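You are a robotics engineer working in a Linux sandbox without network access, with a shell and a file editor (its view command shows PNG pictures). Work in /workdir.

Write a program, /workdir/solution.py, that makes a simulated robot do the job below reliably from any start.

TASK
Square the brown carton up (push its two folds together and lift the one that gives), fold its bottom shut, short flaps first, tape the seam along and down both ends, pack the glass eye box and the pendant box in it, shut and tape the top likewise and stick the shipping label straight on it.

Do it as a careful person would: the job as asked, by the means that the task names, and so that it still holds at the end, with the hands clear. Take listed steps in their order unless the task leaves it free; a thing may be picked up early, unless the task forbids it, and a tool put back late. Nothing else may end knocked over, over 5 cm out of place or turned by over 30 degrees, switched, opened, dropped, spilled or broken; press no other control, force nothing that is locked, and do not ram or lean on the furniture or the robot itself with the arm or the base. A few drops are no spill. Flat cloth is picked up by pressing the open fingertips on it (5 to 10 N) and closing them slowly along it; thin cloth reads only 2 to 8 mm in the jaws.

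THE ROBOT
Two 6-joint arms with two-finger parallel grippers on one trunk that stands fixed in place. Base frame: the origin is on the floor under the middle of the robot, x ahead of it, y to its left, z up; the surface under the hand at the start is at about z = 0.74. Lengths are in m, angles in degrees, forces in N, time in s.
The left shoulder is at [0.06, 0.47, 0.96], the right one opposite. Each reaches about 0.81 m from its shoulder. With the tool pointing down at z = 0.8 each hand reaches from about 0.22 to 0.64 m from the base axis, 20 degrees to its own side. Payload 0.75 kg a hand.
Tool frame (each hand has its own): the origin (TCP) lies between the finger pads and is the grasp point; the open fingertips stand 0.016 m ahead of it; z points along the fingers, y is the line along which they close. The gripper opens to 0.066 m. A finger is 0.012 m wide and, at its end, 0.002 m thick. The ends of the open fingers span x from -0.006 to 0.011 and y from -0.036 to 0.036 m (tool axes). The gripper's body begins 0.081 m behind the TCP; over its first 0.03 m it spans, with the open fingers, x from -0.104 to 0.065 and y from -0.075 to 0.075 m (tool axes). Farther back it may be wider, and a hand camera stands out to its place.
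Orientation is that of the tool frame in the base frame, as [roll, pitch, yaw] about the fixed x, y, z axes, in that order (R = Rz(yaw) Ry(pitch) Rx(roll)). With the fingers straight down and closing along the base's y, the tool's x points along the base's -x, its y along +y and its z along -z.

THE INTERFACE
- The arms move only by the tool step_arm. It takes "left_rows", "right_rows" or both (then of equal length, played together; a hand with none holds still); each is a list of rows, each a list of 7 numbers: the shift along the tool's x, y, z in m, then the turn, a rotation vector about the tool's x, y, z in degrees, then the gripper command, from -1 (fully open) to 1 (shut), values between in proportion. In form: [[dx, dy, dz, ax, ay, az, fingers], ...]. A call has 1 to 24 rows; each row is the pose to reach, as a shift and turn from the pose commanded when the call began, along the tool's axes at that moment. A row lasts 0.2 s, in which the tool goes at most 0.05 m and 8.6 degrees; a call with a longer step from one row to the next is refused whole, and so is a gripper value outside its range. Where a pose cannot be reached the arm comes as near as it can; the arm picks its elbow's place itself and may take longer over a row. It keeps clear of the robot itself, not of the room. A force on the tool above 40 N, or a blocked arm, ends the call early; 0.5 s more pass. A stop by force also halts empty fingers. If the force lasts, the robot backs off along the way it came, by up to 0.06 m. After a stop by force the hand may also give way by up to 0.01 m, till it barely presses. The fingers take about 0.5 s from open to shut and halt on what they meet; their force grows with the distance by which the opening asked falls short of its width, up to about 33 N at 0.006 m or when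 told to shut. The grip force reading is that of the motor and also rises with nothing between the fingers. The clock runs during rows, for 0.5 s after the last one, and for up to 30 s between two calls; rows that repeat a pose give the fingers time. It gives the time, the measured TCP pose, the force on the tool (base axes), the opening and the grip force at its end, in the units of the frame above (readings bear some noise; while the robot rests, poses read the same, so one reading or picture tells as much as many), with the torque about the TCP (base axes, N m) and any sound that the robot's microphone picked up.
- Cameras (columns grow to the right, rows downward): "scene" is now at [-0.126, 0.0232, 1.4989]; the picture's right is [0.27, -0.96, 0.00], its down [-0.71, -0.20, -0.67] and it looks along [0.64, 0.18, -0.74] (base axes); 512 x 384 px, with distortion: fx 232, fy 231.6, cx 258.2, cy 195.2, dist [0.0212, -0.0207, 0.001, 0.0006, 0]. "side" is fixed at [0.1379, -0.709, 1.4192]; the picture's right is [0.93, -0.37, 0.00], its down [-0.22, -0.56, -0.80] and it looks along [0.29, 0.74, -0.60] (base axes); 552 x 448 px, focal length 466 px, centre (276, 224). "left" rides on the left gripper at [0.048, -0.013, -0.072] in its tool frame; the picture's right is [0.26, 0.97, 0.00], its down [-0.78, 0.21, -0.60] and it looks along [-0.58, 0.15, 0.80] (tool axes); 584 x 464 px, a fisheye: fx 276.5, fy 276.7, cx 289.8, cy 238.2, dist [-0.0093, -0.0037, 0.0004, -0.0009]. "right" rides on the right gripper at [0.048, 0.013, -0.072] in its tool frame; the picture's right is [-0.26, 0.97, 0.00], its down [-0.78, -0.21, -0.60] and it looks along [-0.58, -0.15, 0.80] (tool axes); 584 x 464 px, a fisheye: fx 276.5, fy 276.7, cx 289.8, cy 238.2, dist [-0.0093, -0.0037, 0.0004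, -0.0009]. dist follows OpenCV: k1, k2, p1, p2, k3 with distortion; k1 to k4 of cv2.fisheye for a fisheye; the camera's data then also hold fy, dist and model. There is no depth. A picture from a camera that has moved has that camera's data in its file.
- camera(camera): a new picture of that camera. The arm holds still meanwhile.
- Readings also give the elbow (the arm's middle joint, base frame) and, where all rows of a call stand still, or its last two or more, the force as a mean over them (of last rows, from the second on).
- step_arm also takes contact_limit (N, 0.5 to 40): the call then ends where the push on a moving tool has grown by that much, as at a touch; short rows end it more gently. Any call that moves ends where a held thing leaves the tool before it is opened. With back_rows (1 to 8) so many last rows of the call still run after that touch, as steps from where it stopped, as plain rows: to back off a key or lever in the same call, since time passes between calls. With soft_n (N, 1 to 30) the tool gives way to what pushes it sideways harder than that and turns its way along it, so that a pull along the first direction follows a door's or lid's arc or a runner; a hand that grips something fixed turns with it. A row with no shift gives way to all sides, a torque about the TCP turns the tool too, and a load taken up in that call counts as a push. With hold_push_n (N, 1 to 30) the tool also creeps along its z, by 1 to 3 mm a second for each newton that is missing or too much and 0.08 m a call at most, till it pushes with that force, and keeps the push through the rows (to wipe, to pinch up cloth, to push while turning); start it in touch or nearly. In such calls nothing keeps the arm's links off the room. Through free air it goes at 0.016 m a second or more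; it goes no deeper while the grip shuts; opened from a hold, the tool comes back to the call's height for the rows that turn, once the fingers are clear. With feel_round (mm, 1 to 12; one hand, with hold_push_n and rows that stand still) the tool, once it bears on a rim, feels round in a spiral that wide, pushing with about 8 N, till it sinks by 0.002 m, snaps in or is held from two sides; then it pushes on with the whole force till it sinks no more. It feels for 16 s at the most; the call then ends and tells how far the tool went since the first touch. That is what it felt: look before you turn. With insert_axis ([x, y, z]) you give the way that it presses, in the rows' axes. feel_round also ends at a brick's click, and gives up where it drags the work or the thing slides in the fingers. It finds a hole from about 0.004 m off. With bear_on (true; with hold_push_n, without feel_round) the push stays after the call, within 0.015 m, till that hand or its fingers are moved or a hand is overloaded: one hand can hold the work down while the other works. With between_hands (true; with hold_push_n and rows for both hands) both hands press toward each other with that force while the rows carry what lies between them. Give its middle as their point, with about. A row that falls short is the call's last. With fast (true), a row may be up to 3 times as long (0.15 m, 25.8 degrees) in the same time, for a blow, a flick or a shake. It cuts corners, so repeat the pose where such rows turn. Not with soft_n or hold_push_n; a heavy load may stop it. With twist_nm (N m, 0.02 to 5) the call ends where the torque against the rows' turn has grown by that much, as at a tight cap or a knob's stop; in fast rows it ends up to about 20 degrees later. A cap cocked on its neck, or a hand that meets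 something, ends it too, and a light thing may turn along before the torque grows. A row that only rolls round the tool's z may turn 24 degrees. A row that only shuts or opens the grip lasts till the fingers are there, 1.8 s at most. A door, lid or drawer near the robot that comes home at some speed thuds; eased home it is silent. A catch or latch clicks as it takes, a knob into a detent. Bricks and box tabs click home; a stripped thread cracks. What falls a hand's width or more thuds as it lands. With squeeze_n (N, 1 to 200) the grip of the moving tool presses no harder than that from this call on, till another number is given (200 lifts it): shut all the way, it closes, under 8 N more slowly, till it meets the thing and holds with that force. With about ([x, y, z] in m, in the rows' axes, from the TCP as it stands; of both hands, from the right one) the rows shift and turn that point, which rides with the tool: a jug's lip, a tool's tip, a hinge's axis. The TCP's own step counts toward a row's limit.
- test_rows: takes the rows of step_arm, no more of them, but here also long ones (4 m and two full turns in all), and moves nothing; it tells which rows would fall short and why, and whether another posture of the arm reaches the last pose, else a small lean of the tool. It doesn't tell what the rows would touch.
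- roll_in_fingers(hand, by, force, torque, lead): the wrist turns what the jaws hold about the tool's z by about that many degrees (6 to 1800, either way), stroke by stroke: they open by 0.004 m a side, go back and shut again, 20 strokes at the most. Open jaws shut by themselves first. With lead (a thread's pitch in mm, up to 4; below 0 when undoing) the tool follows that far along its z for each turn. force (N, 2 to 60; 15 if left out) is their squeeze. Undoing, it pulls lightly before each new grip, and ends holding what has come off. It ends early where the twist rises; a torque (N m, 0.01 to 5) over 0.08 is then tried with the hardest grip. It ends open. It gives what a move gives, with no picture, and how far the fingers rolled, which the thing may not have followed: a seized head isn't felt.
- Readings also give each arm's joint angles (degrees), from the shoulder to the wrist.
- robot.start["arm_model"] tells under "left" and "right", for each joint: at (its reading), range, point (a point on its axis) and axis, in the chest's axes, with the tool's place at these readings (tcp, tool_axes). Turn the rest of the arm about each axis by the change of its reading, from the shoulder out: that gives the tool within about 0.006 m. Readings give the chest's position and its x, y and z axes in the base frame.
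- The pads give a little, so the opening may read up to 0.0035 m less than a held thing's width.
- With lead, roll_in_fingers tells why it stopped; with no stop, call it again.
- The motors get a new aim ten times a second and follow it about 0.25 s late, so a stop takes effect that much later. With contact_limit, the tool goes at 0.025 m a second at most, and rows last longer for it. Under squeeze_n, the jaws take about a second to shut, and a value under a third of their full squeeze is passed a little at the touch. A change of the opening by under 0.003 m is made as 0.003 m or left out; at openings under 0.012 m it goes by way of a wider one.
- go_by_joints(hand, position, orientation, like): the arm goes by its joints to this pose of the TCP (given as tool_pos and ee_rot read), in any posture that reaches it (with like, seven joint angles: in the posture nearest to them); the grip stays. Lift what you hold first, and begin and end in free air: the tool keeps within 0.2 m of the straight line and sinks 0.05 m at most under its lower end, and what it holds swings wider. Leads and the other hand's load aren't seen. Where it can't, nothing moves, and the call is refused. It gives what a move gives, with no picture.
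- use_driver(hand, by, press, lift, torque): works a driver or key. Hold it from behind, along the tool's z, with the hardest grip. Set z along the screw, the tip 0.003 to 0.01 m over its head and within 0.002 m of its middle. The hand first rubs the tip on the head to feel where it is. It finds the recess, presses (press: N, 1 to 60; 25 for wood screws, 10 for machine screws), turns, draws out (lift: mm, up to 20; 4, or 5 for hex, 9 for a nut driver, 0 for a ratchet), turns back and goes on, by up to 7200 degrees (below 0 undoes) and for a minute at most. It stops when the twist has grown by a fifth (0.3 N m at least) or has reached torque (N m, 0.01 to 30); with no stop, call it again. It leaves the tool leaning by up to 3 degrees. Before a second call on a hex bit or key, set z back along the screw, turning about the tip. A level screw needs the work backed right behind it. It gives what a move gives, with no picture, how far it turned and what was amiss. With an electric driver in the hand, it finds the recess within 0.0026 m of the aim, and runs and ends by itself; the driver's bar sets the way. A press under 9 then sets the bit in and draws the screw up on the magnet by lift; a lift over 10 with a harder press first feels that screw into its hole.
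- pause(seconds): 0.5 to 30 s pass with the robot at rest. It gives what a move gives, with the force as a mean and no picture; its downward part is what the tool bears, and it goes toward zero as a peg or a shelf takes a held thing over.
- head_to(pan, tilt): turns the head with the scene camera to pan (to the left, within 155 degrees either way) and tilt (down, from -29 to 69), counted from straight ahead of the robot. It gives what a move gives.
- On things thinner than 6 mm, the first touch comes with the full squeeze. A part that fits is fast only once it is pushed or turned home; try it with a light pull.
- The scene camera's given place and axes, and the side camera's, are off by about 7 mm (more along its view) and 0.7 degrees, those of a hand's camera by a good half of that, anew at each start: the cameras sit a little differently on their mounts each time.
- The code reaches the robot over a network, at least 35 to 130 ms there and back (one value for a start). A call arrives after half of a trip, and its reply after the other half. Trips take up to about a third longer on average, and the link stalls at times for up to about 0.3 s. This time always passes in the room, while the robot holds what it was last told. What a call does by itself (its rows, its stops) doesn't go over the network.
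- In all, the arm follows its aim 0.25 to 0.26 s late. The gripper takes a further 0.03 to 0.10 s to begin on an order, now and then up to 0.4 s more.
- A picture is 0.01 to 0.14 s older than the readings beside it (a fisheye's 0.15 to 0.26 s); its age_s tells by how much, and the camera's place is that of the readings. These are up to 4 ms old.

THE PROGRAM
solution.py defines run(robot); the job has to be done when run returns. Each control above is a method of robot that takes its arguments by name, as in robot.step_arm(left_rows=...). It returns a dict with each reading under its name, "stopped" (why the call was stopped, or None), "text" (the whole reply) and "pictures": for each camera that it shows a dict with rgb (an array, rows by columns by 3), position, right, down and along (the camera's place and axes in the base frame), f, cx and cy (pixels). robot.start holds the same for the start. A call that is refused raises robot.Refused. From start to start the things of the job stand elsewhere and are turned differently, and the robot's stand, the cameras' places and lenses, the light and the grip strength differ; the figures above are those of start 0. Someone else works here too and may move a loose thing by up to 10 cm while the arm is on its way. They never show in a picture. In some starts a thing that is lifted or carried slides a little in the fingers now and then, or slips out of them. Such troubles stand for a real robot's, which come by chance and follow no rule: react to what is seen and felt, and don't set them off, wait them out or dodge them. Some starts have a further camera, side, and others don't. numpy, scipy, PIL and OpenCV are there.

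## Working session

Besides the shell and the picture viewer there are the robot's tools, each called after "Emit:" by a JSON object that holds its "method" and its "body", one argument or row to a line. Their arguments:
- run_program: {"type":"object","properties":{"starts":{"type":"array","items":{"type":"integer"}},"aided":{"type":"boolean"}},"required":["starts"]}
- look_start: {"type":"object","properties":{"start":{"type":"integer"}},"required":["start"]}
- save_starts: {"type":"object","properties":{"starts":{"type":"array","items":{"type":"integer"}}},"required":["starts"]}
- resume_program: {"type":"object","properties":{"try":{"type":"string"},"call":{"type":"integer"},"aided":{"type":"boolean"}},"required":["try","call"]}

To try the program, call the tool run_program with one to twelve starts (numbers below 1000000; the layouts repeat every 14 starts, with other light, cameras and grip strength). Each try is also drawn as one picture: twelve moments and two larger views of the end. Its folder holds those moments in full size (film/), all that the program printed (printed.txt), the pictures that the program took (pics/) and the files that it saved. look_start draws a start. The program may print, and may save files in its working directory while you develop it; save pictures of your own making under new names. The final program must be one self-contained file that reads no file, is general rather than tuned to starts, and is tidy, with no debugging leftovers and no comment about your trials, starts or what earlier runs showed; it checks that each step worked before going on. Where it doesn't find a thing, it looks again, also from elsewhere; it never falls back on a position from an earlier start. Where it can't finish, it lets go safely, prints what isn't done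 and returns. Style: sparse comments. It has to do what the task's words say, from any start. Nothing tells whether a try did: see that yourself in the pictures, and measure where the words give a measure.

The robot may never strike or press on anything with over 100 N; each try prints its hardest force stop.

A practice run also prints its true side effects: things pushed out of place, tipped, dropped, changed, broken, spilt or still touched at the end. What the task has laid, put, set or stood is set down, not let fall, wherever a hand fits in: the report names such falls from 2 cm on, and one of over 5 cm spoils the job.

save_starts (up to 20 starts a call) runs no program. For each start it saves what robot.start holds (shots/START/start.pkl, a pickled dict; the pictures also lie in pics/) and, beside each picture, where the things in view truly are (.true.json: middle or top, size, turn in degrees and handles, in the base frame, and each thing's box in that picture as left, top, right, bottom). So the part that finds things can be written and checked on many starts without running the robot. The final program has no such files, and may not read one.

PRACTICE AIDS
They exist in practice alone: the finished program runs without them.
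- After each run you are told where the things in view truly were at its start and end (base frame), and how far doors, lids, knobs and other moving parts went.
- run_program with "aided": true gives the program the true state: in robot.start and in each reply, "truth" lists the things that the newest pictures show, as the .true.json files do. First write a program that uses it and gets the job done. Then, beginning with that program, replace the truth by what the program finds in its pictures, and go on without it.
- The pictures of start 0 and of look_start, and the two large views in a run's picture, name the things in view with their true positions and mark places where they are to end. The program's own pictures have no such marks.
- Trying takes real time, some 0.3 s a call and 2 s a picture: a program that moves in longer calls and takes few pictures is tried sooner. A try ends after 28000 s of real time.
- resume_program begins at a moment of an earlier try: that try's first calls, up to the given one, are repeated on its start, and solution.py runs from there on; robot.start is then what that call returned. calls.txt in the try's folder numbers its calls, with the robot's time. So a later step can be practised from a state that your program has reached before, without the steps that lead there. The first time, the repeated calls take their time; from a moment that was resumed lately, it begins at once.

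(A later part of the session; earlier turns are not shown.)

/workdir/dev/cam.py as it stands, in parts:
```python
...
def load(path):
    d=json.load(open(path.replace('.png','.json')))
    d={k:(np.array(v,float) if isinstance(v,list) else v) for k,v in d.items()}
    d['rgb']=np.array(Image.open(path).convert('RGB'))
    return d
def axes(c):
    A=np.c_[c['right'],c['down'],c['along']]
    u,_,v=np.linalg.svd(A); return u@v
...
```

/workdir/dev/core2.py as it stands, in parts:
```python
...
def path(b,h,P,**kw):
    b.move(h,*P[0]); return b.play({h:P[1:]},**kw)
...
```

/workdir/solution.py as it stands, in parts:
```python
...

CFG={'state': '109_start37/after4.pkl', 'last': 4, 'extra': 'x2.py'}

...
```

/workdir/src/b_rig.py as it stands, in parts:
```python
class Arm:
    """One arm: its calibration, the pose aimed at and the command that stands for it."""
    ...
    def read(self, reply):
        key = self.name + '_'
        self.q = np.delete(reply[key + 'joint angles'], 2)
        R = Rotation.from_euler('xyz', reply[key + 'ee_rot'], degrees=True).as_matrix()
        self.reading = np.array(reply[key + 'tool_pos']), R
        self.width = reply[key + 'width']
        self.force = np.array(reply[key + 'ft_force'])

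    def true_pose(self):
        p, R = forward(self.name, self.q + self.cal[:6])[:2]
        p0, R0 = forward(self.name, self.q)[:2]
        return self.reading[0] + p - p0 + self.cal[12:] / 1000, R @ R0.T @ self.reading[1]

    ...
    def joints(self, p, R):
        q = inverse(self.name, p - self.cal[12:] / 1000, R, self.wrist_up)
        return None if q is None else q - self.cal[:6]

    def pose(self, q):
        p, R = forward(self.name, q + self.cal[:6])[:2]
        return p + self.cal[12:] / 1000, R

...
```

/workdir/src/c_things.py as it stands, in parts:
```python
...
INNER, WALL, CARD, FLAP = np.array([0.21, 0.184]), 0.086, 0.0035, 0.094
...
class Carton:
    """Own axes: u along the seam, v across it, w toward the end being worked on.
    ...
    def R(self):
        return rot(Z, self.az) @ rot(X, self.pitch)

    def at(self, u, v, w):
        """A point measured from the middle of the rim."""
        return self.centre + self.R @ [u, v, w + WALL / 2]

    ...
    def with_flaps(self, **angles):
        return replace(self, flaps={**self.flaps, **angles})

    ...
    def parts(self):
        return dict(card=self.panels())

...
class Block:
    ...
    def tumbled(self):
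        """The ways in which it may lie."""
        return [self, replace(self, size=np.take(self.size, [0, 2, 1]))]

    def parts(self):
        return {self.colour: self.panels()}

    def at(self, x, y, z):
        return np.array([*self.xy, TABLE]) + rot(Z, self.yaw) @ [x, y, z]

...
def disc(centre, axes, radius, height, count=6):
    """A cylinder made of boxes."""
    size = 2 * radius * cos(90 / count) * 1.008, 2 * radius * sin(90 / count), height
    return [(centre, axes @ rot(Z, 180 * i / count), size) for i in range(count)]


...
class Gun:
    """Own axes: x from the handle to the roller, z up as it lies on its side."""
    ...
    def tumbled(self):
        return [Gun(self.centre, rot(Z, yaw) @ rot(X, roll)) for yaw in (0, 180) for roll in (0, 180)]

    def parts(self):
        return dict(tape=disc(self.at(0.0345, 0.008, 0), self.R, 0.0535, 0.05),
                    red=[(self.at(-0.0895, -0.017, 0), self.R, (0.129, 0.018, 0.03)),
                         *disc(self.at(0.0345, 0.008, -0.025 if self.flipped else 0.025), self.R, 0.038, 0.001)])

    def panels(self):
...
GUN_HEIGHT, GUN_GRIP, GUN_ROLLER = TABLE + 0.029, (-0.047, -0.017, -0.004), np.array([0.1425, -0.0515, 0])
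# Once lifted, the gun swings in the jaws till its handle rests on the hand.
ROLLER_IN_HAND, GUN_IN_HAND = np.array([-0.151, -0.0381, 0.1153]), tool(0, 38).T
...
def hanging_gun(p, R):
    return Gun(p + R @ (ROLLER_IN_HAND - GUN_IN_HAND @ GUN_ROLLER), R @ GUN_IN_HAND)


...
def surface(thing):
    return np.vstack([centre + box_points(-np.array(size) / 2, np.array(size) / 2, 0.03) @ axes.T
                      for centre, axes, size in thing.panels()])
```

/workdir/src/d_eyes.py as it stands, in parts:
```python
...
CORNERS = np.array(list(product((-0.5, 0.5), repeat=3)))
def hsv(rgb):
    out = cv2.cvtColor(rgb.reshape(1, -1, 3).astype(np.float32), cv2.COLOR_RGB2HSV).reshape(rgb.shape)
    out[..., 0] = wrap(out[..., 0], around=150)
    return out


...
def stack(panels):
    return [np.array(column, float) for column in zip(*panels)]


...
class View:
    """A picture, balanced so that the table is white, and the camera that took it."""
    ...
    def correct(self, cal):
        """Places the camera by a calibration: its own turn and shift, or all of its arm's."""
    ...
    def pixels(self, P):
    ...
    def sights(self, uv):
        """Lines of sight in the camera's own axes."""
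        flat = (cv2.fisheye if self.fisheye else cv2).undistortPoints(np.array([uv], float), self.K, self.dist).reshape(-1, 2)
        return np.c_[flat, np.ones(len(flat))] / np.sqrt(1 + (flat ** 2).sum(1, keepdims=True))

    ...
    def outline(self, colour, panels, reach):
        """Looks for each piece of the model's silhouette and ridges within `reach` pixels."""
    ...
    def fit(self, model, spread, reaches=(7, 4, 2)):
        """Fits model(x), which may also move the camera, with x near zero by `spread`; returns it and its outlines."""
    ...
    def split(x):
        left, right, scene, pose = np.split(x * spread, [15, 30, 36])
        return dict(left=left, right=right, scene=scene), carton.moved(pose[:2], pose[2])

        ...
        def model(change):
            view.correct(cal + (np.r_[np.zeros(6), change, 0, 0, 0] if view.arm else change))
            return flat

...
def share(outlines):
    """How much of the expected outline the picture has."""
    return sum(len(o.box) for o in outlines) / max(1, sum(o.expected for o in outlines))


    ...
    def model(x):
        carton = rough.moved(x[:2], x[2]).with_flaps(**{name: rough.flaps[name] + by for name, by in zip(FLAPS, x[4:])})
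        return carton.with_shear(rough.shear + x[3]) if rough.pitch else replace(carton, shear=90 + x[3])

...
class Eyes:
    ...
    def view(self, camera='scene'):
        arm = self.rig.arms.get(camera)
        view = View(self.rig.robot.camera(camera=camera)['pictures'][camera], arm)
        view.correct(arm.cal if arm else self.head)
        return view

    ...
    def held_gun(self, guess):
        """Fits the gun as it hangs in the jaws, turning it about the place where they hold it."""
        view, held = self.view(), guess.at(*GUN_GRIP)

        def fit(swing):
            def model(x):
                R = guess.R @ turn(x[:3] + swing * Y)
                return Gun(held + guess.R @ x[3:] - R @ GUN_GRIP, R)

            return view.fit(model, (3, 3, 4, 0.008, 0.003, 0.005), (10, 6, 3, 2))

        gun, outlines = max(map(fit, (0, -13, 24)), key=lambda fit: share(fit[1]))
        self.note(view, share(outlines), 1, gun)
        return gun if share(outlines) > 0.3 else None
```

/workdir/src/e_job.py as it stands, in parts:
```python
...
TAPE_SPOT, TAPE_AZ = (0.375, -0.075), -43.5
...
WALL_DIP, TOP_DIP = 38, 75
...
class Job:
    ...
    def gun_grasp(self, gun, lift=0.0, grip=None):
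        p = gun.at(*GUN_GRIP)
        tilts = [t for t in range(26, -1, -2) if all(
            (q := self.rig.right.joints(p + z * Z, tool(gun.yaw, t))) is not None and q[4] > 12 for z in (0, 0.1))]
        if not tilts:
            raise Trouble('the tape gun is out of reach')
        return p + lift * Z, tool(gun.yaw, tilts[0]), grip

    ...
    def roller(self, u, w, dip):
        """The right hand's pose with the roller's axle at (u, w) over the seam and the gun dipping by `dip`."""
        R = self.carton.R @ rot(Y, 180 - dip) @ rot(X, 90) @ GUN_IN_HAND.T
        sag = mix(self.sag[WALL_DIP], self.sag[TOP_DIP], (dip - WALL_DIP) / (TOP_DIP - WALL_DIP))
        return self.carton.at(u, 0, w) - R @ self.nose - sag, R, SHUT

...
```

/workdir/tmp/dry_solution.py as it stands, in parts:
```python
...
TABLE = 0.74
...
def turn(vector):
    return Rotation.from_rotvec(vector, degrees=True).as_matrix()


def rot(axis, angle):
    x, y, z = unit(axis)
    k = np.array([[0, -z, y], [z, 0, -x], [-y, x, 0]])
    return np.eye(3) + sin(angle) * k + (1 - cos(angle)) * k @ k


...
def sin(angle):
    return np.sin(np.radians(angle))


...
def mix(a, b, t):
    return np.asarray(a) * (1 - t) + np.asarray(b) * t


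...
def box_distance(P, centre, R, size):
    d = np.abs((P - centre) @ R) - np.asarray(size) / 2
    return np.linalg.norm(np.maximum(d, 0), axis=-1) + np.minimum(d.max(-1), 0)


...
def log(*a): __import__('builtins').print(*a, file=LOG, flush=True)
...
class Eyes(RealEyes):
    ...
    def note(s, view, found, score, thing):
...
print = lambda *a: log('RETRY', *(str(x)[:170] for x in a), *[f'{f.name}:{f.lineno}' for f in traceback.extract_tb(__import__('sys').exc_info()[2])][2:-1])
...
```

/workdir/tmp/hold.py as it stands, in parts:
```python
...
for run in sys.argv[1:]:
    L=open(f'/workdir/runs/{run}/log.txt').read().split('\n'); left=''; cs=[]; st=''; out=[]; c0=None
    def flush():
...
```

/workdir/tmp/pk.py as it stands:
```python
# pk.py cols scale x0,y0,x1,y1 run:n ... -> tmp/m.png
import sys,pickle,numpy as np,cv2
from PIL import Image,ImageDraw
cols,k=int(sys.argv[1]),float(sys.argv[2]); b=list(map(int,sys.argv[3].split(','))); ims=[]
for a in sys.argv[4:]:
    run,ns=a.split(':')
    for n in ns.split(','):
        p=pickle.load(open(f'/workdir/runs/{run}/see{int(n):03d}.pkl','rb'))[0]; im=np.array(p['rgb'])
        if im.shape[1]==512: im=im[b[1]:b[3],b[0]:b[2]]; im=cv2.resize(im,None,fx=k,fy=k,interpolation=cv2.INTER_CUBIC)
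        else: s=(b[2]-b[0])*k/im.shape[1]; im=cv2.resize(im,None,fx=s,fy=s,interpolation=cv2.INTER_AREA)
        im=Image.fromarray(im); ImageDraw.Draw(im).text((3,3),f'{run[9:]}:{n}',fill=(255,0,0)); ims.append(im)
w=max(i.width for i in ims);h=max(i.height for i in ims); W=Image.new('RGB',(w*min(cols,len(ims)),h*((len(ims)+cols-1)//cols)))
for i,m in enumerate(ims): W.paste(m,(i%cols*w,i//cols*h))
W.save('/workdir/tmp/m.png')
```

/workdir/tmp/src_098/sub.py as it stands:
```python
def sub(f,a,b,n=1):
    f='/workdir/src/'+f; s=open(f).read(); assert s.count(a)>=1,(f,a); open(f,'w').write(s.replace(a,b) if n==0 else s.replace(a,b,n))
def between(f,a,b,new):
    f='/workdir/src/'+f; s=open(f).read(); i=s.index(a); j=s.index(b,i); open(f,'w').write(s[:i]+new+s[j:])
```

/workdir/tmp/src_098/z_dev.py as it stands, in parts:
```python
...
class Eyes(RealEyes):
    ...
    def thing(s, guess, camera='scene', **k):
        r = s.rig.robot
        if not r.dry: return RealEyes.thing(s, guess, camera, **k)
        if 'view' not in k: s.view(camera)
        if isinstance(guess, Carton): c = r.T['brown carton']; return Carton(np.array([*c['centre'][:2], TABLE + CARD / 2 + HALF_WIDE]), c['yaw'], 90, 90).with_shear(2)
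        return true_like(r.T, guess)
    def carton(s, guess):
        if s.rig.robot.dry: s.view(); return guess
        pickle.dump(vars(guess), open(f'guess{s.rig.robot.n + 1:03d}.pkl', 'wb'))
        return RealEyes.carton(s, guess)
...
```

```bash
cd /workdir; python3 tmp/pk.py 3 2.5 270,90,450,270 109_start40:437; cp tmp/m.png tmp/m1.png; python3 - <<'E'
import pickle,glob
for f in ['runs/109_start40/see437.pkl']:
    T=pickle.load(open(f,'rb'))[1]; print(T['red tape gun'])
E
n=$(grep -m1 -E "SEE .*Gun" runs/109_start40/log.txt | awk '{print $2}'); python3 tmp/pk.py 2 2.5 270,90,450,270 109_start40:437,$n; sed -n 1,149p src/d_eyes.py | grep -v '^$'
```

```text
{'name': 'red tape gun', 'centre': [0.407, -0.372, 0.768], 'size': [0.307, 0.125, 0.058], 'yaw': 43.0, 'tilt': 174, 'foot_top_z': [0.725, 0.81], 'handles': [[0.327, -0.424, 0.761]], 'n': 437}
# ---------------------------------------------------------------- pictures
# Ranges of hue, saturation and value once the table is white.
COLOURS = dict(card=((20, 52), (0.3, 1), (0.14, 9)), tape=((18, 44), (0.7, 1), (0.2, 9)), red=((-22, 15), (0.42, 1), (0.2, 9)),
               teal=((140, 215), (0.3, 1), (0.12, 9)), purple=((245, 330), (0.3, 1), (0.1, 9)),
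               print=((-30, 150), (0.22, 1), (0, 9)), dark=((-30, 330), (0, 1), (0, 0.36)), white=((-30, 330), (0, 0.2), (0.6, 9)))
CORNERS = np.array(list(product((-0.5, 0.5), repeat=3)))
def hsv(rgb):
    out = cv2.cvtColor(rgb.reshape(1, -1, 3).astype(np.float32), cv2.COLOR_RGB2HSV).reshape(rgb.shape)
    out[..., 0] = wrap(out[..., 0], around=150)
    return out
def has_colour(rgb, name):
    low, high = np.transpose(COLOURS[name])
    return ((hsv(rgb) >= low) & (hsv(rgb) <= high)).all(-1)
def is_background(rgb, name):
    """Neither of that colour, nor printed on it, nor so dark that it may be an arm in front of it."""
    unsure = dict(white=[], teal=['dark', 'print'], purple=['dark', 'print']).get(name, ['dark'])
    return ~np.any([has_colour(rgb, colour) for colour in (name, *unsure)], 0)
def stack(panels):
    return [np.array(column, float) for column in zip(*panels)]
def cast(origin, rays, panels):
    """After how many of its lengths each ray meets a box, and the normal of the face that it meets."""
    centres, axes, sizes = stack(panels)
    start, way = np.einsum('bi,bij->bj', origin - centres, axes), np.einsum('ni,bij->nbj', rays, axes) + 1e-12
    a, b = (-sizes / 2 - start) / way, (sizes / 2 - start) / way
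    entry = np.minimum(a, b)
    depth = np.where(entry.max(-1).clip(0) < np.maximum(a, b).min(-1), entry.max(-1), np.inf)
    box = depth.argmin(1)
    return depth.min(1), axes[box, :, entry[np.arange(len(rays)), box].argmax(1)]
@dataclass
class Outline:
    """Points on the edges of a model's boxes, and the lines of sight along which the picture has them."""
    colour: str
    box: np.ndarray
    point: np.ndarray
    axis: np.ndarray
    sight: np.ndarray
    weight: np.ndarray
    expected: int
    def gaps(self, view, parts):
        """In pixels."""
        centres, axes, sizes = (column[self.box] for column in stack(parts[self.colour]))
        normal = np.cross(centres + np.einsum('nij,nj->ni', axes, self.point * sizes) - view.place,
                          axes[np.arange(len(axes)), :, self.axis])
        return view.K[0, 0] * (normal * (self.sight @ view.axes.T)).sum(1) / np.linalg.norm(normal, axis=1)
class View:
    """A picture, balanced so that the table is white, and the camera that took it."""
    def __init__(self, picture, arm=None):
        self.arm, self.name = copy(arm), arm.name if arm else 'scene'
        self.given = np.array(picture['position']), frame(picture['along'], np.array(picture['down']))
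        self.place, self.axes = self.given
        self.K = np.array([[picture['f'], 0, picture['cx']], [0, picture.get('fy', picture['f']), picture['cy']], [0, 0, 1]])
        self.dist, self.fisheye = np.array(picture.get('dist', np.zeros(5)), float), picture.get('model') == 'fisheye'
        self.rgb = np.array(picture['rgb'], np.float32)
        table = self.read(self.pixels(box_points((0.3, -0.45, TABLE), (0.7, 0.45, TABLE), 0.01)))
        level = table.min(1)
        self.rgb /= np.maximum(np.median(table[level >= 0.8 * np.percentile(level, 99)], 0), 20)
    def correct(self, cal):
        """Places the camera by a calibration: its own turn and shift, or all of its arm's."""
        place, axes = self.given
        if self.arm:
            self.arm.cal = cal
            (p0, R0), (p, R) = self.arm.reading, self.arm.true_pose()
            place, axes, cal = p + R @ R0.T @ (place - p0), R @ R0.T @ axes, cal[6:12]
        self.place, self.axes = place + axes @ cal[3:] / 1000, axes @ turn(cal[:3])
    def pixels(self, P):
        q = (np.reshape(P, (-1, 3)) - self.place) @ self.axes
        flat = q[:, :2] / np.maximum(q[:, 2:], 1e-6)
        if self.fisheye:
            uv = cv2.fisheye.distortPoints(flat[None], self.K, self.dist)[0]
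        else:
            uv = cv2.projectPoints(np.c_[flat, np.ones(len(q))], np.zeros(3), np.zeros(3), self.K, self.dist)[0][:, 0]
        return np.where(np.linalg.norm(flat, axis=1, keepdims=True) < 1.5, uv, -99).reshape(*np.shape(P)[:-1], 2)
    def sights(self, uv):
        """Lines of sight in the camera's own axes."""
        flat = (cv2.fisheye if self.fisheye else cv2).undistortPoints(np.array([uv], float), self.K, self.dist).reshape(-1, 2)
        return np.c_[flat, np.ones(len(flat))] / np.sqrt(1 + (flat ** 2).sum(1, keepdims=True))
    def read(self, uv):
        """Colours between the pixels; black outside the picture."""
        return np.stack([ndimage.map_coordinates(layer, [uv[..., 1], uv[..., 0]], order=1)
                         for layer in np.moveaxis(self.rgb, 2, 0)], -1)
    def search(self, thing, reach, turns, cell=0.004):
        """Slides and turns a thing on the table to where its silhouette covers most of its colours."""
        corners = np.vstack([c + CORNERS * size @ axes.T for c, axes, size in thing.panels()])
        middle, steps = corners.mean(0), int(reach / cell)
        half = int(min(1.5 * np.linalg.norm(corners - middle, axis=1).max(), 0.4) / cell)
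        grid = np.mgrid[-half - steps:half + steps + 1, -half - steps:half + steps + 1, :1][..., 0].T * cell
        rgb = self.read(self.pixels(middle + grid))
        maps = {c: has_colour(rgb, c).astype(np.float32) - is_background(rgb, c) for c in thing.parts()}
        distance = np.linalg.norm(grid[half:-half, half:-half], axis=-1)
        results = []
        for angle in turns:
            score, covered = 0, np.zeros((2 * half + 1,) * 2, np.uint8)
            for colour, panels in reversed(thing.moved((0, 0), angle).parts().items()):
                shape = np.zeros_like(covered)
                for centre, axes, size in panels:
                    rays = centre + CORNERS * size @ axes.T - self.place
                    flat = self.place + rays * (middle[2] - self.place[2]) / np.minimum(rays[:, 2:], -0.01) - middle
                    cv2.fillConvexPoly(shape, cv2.convexHull(np.int32(16 * (flat[:, :2] / cell + half))), 1, shift=4)
                shape, covered = shape & ~covered, shape | covered
                rim = cv2.dilate(shape, None, iterations=2) - shape
                score = score + cv2.matchTemplate(maps[colour], np.float32(shape) - np.float32(rim) / 2, cv2.TM_CCORR)
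            score = score / covered.sum() - 0.05 * distance / reach - 0.0004 * abs(angle)
            row, column = np.unravel_index(score.argmax(), score.shape)
            results.append((score.max(), (column - steps) * cell, (row - steps) * cell, angle))
        score, dx, dy, angle = max(results)
        return thing.moved((dx, dy), angle), score
    def outline(self, colour, panels, reach):
        """Looks for each piece of the model's silhouette and ridges within `reach` pixels."""
        centres, axes, sizes = stack(panels)
        pixel = np.linalg.norm(centres.mean(0) - self.place) / self.K[0, 0]
        edges = [(b, axis, *np.insert(corner, axis, (i + 0.5) / n - 0.5))
                 for b in range(len(panels)) for axis in range(3) for corner in CORNERS[:4, 1:]
                 for n in [int(sizes[b, axis] / max(2 * pixel, 0.003) + 0.5)] for i in range(n)]
        (box, axis), point = np.int32(edges)[:, :2].T, np.array(edges)[:, 2:]
        P, D = centres[box] + np.einsum('nij,nj->ni', axes[box], point * sizes[box]), axes[box, :, axis]
        N = np.cross(P - self.place, D)
        N /= np.linalg.norm(N, axis=1, keepdims=True)
        N *= np.sign((N * (P - centres[box])).sum(1, keepdims=True))
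        depth, face = map(np.array, zip(*(cast(self.place, P + N * pixel * k - self.place, panels) for k in (-2.5, 0, 0.1, 1.5, 2.5))))
        ridge = np.isfinite(depth[[0, 4]]).all(0) & (depth[1] > 0.999) & (np.abs((face[0] * face[4]).sum(1)) < 0.7) & (colour == 'card')
        seen = ridge | np.isinf(depth[2:]).all(0)
        box, axis, point, P, D, N, ridge = (a[seen] for a in (box, axis, point, P, D, N, ridge))
        uv = self.pixels(P)
        normal = (self.pixels(P + 0.001 * D) - uv) @ [[0, 1], [-1, 0]]
```

View /workdir/tmp/m.png

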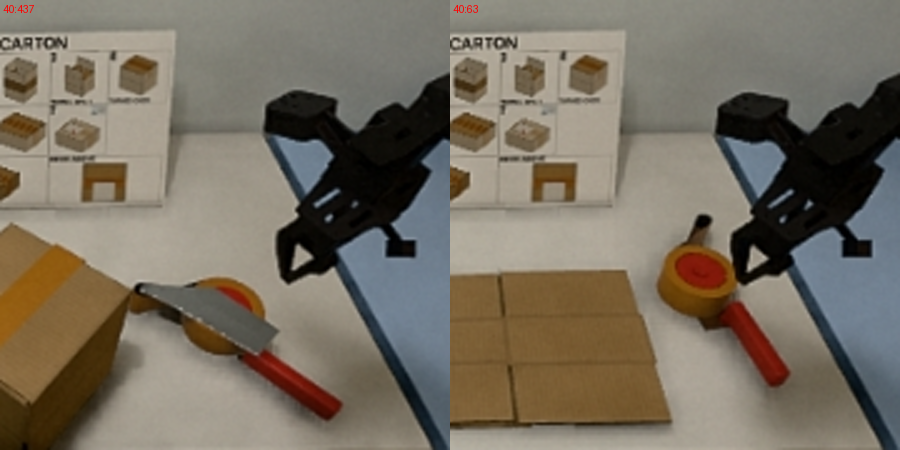

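```bash
cd /workdir; cat tmp/hg.py | head -30; cat > tmp/lib.py <<'E'
import sys,pickle,glob,types,numpy as np
sys.path.insert(0,'/workdir/src')
src=''.join(open(f).read() for f in sorted(glob.glob('/workdir/src/[a-g]_*.py')))
exec(src)
def load(run,n):
    pic,T,head,arms=pickle.load(open(f'/workdir/runs/{run}/see{n:03d}.pkl','rb'))
    arm=None
    if pic.get('model')=='fisheye':
        best=None
        for h,(q,cal,reading,w) in arms.items():
            d=np.linalg.norm(reading[0]-pic['position'])
            if best is None or d<best[0]: best=d,h
        arm=Arm(best[1]); arm.q,arm.cal,arm.reading,arm.width=arms[best[1]]
    v=View(pic,arm); v.correct(arm.cal if arm else head); return v,T,arms
E
cat > tmp/t1.py <<'E'
from lib import *
v,T,_=load('109_start40',437)
g=T['red tape gun']
for tilt in (174,186):
  G=Gun(np.array(g['centre']),rot(Z,43)@rot(Y,-6*(tilt==174)+6*(tilt==186))@rot(X,180))
  print(tilt,G.at(-0.094,-0.017,0),g['handles'])
G=Gun(np.array(g['centre']),rot(Z,43)@rot(Y,-5)@rot(X,180))
for px in [(137,289),(175,287),(205,283),(232,297),(279,328),(257,353),(205,322),(165,300)]:
    uv=np.array(px)/2.5+[270,90]; d=v.axes@v.sights([uv])[0]; o=G.R.T@(v.place-G.centre); dd=G.R.T@d
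    t=(-0.028-o[2])/dd[2]; print(px,np.round(1000*(o+t*dd)))
print(hsv(v.read(np.array([[215,310],[250,330],[180,295]])/2.5+[270,90])))
E
cd tmp; python3 t1.py
```

```text
import sys,pickle,glob,re,numpy as np
exec(''.join(open(f).read() for f in sorted(glob.glob('/workdir/src/[a-d]_*.py'))))
np.set_printoptions(precision=0,suppress=True)
ROLLER_IN_HAND=np.array([-0.1613,-0.0381,0.1233]); GUN_GRIP=(-0.06,-0.017,-0.004)
for a in sys.argv[1:]:
    run,ns=a.split(':')
    for n in ns.split(','):
        pic,T,head,arms=pickle.load(open(f'/workdir/runs/{run}/see{int(n):03d}.pkl','rb'))
        arm=Arm('right'); arm.q,arm.cal,arm.reading,arm.width=arms['right']; v=View(pic); v.correct(head)
        guess=hanging_gun(*arm.true_pose()); held=guess.at(*GUN_GRIP); out=''
        for swing in (-24,-13,0,13,24):
            def model(x):
                R=guess.R@turn(x[:3]+swing*Y); return Gun(held+guess.R@x[3:]-R@GUN_GRIP,R)
            g,o=v.fit(model,(3,3,4,0.008,0.003,0.005),(10,6,3,2)); out+=f" {swing}:{share(o):.2f}/{rotvec(guess.R.T@g.R)[1]:.0f}/e{1000*np.linalg.norm(g.centre-T['red tape gun']['centre']):.0f}"
        print(run[9:],n,out)
174 [ 0.32703538 -0.42332364  0.75817432] [[0.327, -0.424, 0.761]]
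186 [ 0.32703538 -0.42332364  0.77782568] [[0.327, -0.424, 0.761]]
(137, 289) [141. -67. -28.]
(175, 287) [106. -21. -28.]
(205, 283) [ 81.  20. -28.]
(232, 297) [ 40.  28. -28.]
(279, 328) [-34.  31. -28.]
(257, 353) [-35. -29. -28.]
(205, 322) [ 41. -40. -28.]
(165, 300) [102. -52. -28.]
[[1.9152240e+02 4.6982963e-02 5.5447716e-01]
 [1.5953452e+02 3.8306128e-02 4.9572149e-01]
 [1.7840405e+02 2.8075416e-02 5.6141955e-01]]
```

```bash
cd /workdir/tmp; cat > t2.py <<'E'
from lib import *
import cv2
def draw(v,thing,col=(0,255,0)):
    im=np.clip(v.rgb*200,0,255).astype(np.uint8).copy()
    for colour,panels in thing.parts().items():
        o=v.outline(colour,panels,12)
        c,a,s=(col_[o.box] for col_ in stack(panels)); P=c+np.einsum('nij,nj->ni',a,o.point*s)
        for uv in v.pixels(P): cv2.circle(im,(int(uv[0]),int(uv[1])),1,col,-1)
        print(colour,len(o.box),o.expected)
    return im
if __name__=='__main__':
    v,T,arms=load('110_start37',201)
    g=hanging_gun(*v.arm.true_pose())
    im=draw(v,g)
    for c,a,s in sum(g.parts().values(),[]):
        for uv in v.pixels(c+CORNERS*s@a.T): cv2.circle(im,(int(uv[0]),int(uv[1])),2,(0,0,255),-1)
    cv2.imwrite('m.png',im[...,::-1])
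E
python3 t2.py; grep -E "HAND|Gun" ../runs/110_start37/log.txt | cut -c1-150
```

```text
tape 23 190
red 16 221
  SEE 192 r q0.78/0.37 Gun (423,-424,769) y10 | e-1,2 a0.0
  SEE 194 r q0.74/0.32 Gun (424,-422,769) y10 | e0,4 a-0.0
  HAND 201 lifted  28,-1,-28 -45,15,30
```

View /workdir/tmp/m.png

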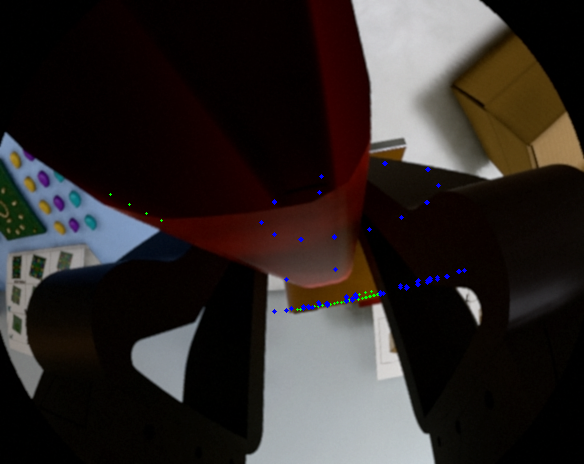

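```bash
cd /workdir/tmp
cat > t3.py <<'E'
from lib import *
class A: pass
job=Job.__new__(Job); job.rig=A(); arm=Arm('right'); job.rig.right=arm; job.rig.arms={'right':arm}
job.carton=Carton(np.array([*TAPE_SPOT,TABLE+WALL/2]),TAPE_AZ)
print(job.carton.at(0,0,0))
job.carton=job.carton.with_flaps(L=90,R=90,F=90,K=90); job.carton.far_end_shut=True
job.nose, job.sag = ROLLER_IN_HAND, dict.fromkeys((WALL_DIP, TOP_DIP), -0.012 * Z*0)
load=surface(hanging_gun(np.zeros(3),np.eye(3)))
import glob
guns=[]
for s in range(14):
    st=pickle.load(open(f'/workdir/shots/{s}/start.pkl','rb')) if glob.glob(f'/workdir/shots/{s}/start.pkl') else None
    import json
    for f in glob.glob(f'/workdir/shots/{s}/pics/*scene*.true.json')+glob.glob(f'/workdir/shots/{s}/*scene*.true.json'):
        j=json.load(open(f)); j=j if isinstance(j,list) else j.get('things',j)
        for t in j:
            if 'gun' in t['name']: guns.append((s,t['centre'],t['yaw']))
print([(s,np.round(c[:2],2).tolist(),y) for s,c,y in guns])
for end in [(0.16,0.0,45),(0.17,-0.02,38),(0.15,0.03,55)]:
  print(end)
  for s,c,y in guns[:14:2]:
    g=Gun(np.array(c),rot(Z,y)); p,R,_=job.gun_grasp(g); tilt=round(np.degrees(np.arccos(-R[2,2])))
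    lift=0.04+0.19*sin(38-tilt)
    q0=arm.joints(p+lift*Z,R); q1=arm.joints(*job.roller(*end)[:2]); out=[]
    for t in np.linspace(0,1,9):
        P,Q=arm.pose(mix(q0,q1,t)); pts=P+load@Q.T
        out.append(f"{1000*(pts[:,2].min()-TABLE):.0f}/{1000*min(box_distance(pts,*pn).min() for pn in job.carton.panels()):.0f}")
    print(s,tilt,' '.join(out),np.round(q0),np.round(q1))
E
python3 t3.py
```

```text
[ 0.375 -0.075  0.826]
[(2, [0.41, -0.31], 3.0), (5, [0.52, -0.35], 32.0), (9, [0.42, -0.43], 10.0), (12, [0.47, -0.43], 10.0), (13, [0.42, -0.33], 10.0)]
(0.16, 0.0, 45)
2 26 36/53 9/95 -26/81 -59/72 -80/90 -82/108 -69/71 -28/35 40/36 [ 31.   2. 139. -38.  19.  62.] [  0.  39.  77.  72.  66. 122.]
9 12 36/154 20/165 -4/180 -27/174 -41/174 -40/155 -30/114 -5/66 40/36 [  2.  -4. 131.   2.  41.  -9.] [  0.  39.  77.  72.  66. 122.]
13 14 36/60 11/84 -16/104 -40/107 -52/114 -47/101 -37/75 -8/43 40/36 [ 22.  -0. 128.  -5.  38.  15.] [  0.  39.  77.  72.  66. 122.]
(0.17, -0.02, 38)
2 26 36/53 3/98 -37/76 -74/64 -97/90 -107/110 -93/74 -51/37 17/46 [ 31.   2. 139. -38.  19.  62.] [ -2.  49.  70.  74.  71. 124.]
9 12 36/154 14/167 -15/183 -42/174 -60/176 -60/156 -55/116 -29/68 17/46 [  2.  -4. 131.   2.  41.  -9.] [ -2.  49.  70.  74.  71. 124.]
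13 14 36/60 5/85 -28/105 -55/104 -70/117 -71/102 -61/75 -32/45 17/46 [ 22.  -0. 128.  -5.  38.  15.] [ -2.  49.  70.  74.  71. 124.]
(0.15, 0.03, 55)
2 26 36/53 18/90 -8/86 -34/83 -51/99 -49/109 -30/78 10/41 76/38 [ 31.   2. 139. -38.  19.  62.] [  4.  27.  84.  66.  60. 123.]
9 12 36/154 30/164 16/180 -0/178 -11/178 -9/159 9/122 33/69 76/38 [  2.  -4. 131.   2.  41.  -9.] [  4.  27.  84.  66.  60. 123.]
13 14 36/60 21/84 3/106 -14/115 -22/116 -17/106 2/83 29/47 76/38 [ 22.  -0. 128.  -5.  38.  15.] [  4.  27.  84.  66.  60. 123.]
```

```bash
cd /workdir/src; cp -r ../src ../tmp/src_110; cat sub.py; python3 - <<'E'
from sub import *
sub('c_things.py','''        return dict(tape=disc(self.at(0.0345, 0.008, 0), self.R, 0.0535, 0.05),
                    red=[(self.at(-0.0895, -0.017, 0), self.R, (0.129, 0.018, 0.03)),
                         *disc(self.at(0.0345, 0.008, -0.025 if self.flipped else 0.025), self.R, 0.038, 0.001)])
''','''        roll = disc(self.at(0.0345, 0.008, 0), self.R, 0.0535, 0.05)
        handle = self.at(-0.0895, -0.017, 0), self.R, (0.129, 0.018, 0.03)
        if self.flipped:
            return dict(tape=roll, red=[handle], steel=[(self.at(0.028, -0.005, -0.028), self.R @ rot(Z, -5), (0.126, 0.064, 0.002))])
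        return dict(tape=roll, red=[handle, *disc(self.at(0.0345, 0.008, 0.025), self.R, 0.038, 0.001)])
''')
sub('c_things.py','''# Once lifted, the gun''','''GUN_TAIL, GUN_HANG = np.array([-0.128, -0.017, -0.006]), 0.282
# Once lifted, the gun''')
sub('d_eyes.py',"white=((-30, 330), (0, 0.2), (0.6, 9)))","white=((-30, 330), (0, 0.2), (0.6, 9)),\n               steel=((-30, 330), (0, 0.25), (0.25, 0.85)))")
between('d_eyes.py','''        def fit(swing):''','''        self.note(view, share(outlines), 1, gun)''','''        def model(x):
            R = guess.R @ turn(x[:3])
            return Gun(held + guess.R @ x[3:] - R @ GUN_GRIP, R)

        gun, outlines = view.fit(model, (3, 3, 4, 0.008, 0.003, 0.005), (10, 6, 3, 2))
''')
sub('d_eyes.py','share(outlines) > 0.3 else','share(outlines) > 0.38 else')
E
sed -n 268,286p d_eyes.py; cd ../tmp; cat > t4.py <<'E'
from lib import *
import time
class R: pass
def find(run,n,guess):
    v,T,arms=load(run,n); e=Eyes(None); e.view=lambda c:v; e.note=lambda v,f,s,t:print('  q',round(s,2),round(f,2),end=' ')
    t=time.time(); g=e.find(guess.tumbled(),reach=0.3,turns=range(-90,90,9)); t0=T['red tape gun']
    print(run,n,g and (np.round(g.centre,3),round(g.yaw),g.flipped),'true',t0['centre'],t0['yaw'],t0['tilt'],round(time.time()-t,1))
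G=Gun(np.array([0.45,-0.4,GUN_HEIGHT]),rot(Z,10))
for n in (436,437,439,441,443): find('109_start40',n,G)
find('109_start40',63,G)
import re
for run in ('109_start32','109_start37','109_start39','109_start40','110_start37'):
    L=open(f'/workdir/runs/{run}/log.txt').read().split('\n')
    for i,l in enumerate(L):
        if l.startswith('RETRY') and 'held thing' in l:
            n=next(int(x.split()[1]) for x in L[i:] if x.startswith('  SEE')); find(run,n,G)
E
python3 t4.py
```

```text
def sub(f,a,b,n=1):
    f='/workdir/src/'+f; s=open(f).read(); assert s.count(a)>=1,(f,a); open(f,'w').write(s.replace(a,b) if n==0 else s.replace(a,b,n))
def between(f,a,b,new):
    f='/workdir/src/'+f; s=open(f).read(); i=s.index(a); j=s.index(b,i); open(f,'w').write(s[:i]+new+s[j:])
        found, score, thing = max(fits, key=lambda fit: fit[0] + fit[1], default=(0, 0, None))
        self.note(view, found, score, thing)
        return thing if found > least else None

    def held_gun(self, guess):
        """Fits the gun as it hangs in the jaws, turning it about the place where they hold it."""
        view, held = self.view(), guess.at(*GUN_GRIP)

        def model(x):
            R = guess.R @ turn(x[:3])
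            return Gun(held + guess.R @ x[3:] - R @ GUN_GRIP, R)

        gun, outlines = view.fit(model, (3, 3, 4, 0.008, 0.003, 0.005), (10, 6, 3, 2))
        self.note(view, share(outlines), 1, gun)
        return gun if share(outlines) > 0.38 else None
  q 0.79 0.63 109_start40 436 (array([ 0.411, -0.373,  0.769]), 41, np.True_) true [0.408, -0.373, 0.767] 43.0 175 1.1
  q 0.75 0.6 109_start40 437 (array([ 0.41 , -0.372,  0.769]), 41, np.True_) true [0.407, -0.372, 0.768] 43.0 174 1.1
  q 0.74 0.59 109_start40 439 (array([ 0.406, -0.371,  0.769]), 41, np.True_) true [0.406, -0.372, 0.767] 43.0 175 1.1
  q 0.84 0.6 109_start40 441 (array([ 0.411, -0.372,  0.769]), 41, np.True_) true [0.405, -0.372, 0.767] 43.0 175 1.1
  q 0.79 0.65 109_start40 443 (array([ 0.406, -0.369,  0.769]), 41, np.True_) true [0.405, -0.371, 0.767] 43.0 175 1.2
  q 0.84 0.88 109_start40 63 (array([ 0.481, -0.427,  0.769]), 11, np.False_) true [0.474, -0.426, 0.769] 10.0 0 1.3
  q 0 0 109_start37 210 None true [0.424, -0.426, 0.769] 10.0 0 0.8
  q 0.82 0.66 109_start39 311 (array([ 0.527, -0.458,  0.769]), 15, np.False_) true [0.592, -0.412, 0.769] -2.0 0 1.2
  q 0.82 0.74 109_start40 304 (array([ 0.422, -0.486,  0.769]), 11, np.False_) true [0.474, -0.425, 0.769] 11.0 0 1.2
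  q 0.79 0.63 109_start40 436 (array([ 0.411, -0.373,  0.769]), 41, np.True_) true [0.408, -0.373, 0.767] 43.0 175 1.2
  q 0.51 0.39 110_start37 209 (array([ 0.624, -0.234,  0.769]), -73, np.True_) true [0.395, -0.426, 1.023] 10.0 27 1.2
```

```bash
cd /workdir; python3 tmp/pk.py 2 2 220,60,440,260 109_start37:210 110_start37:209
```

```text
(no output)
```

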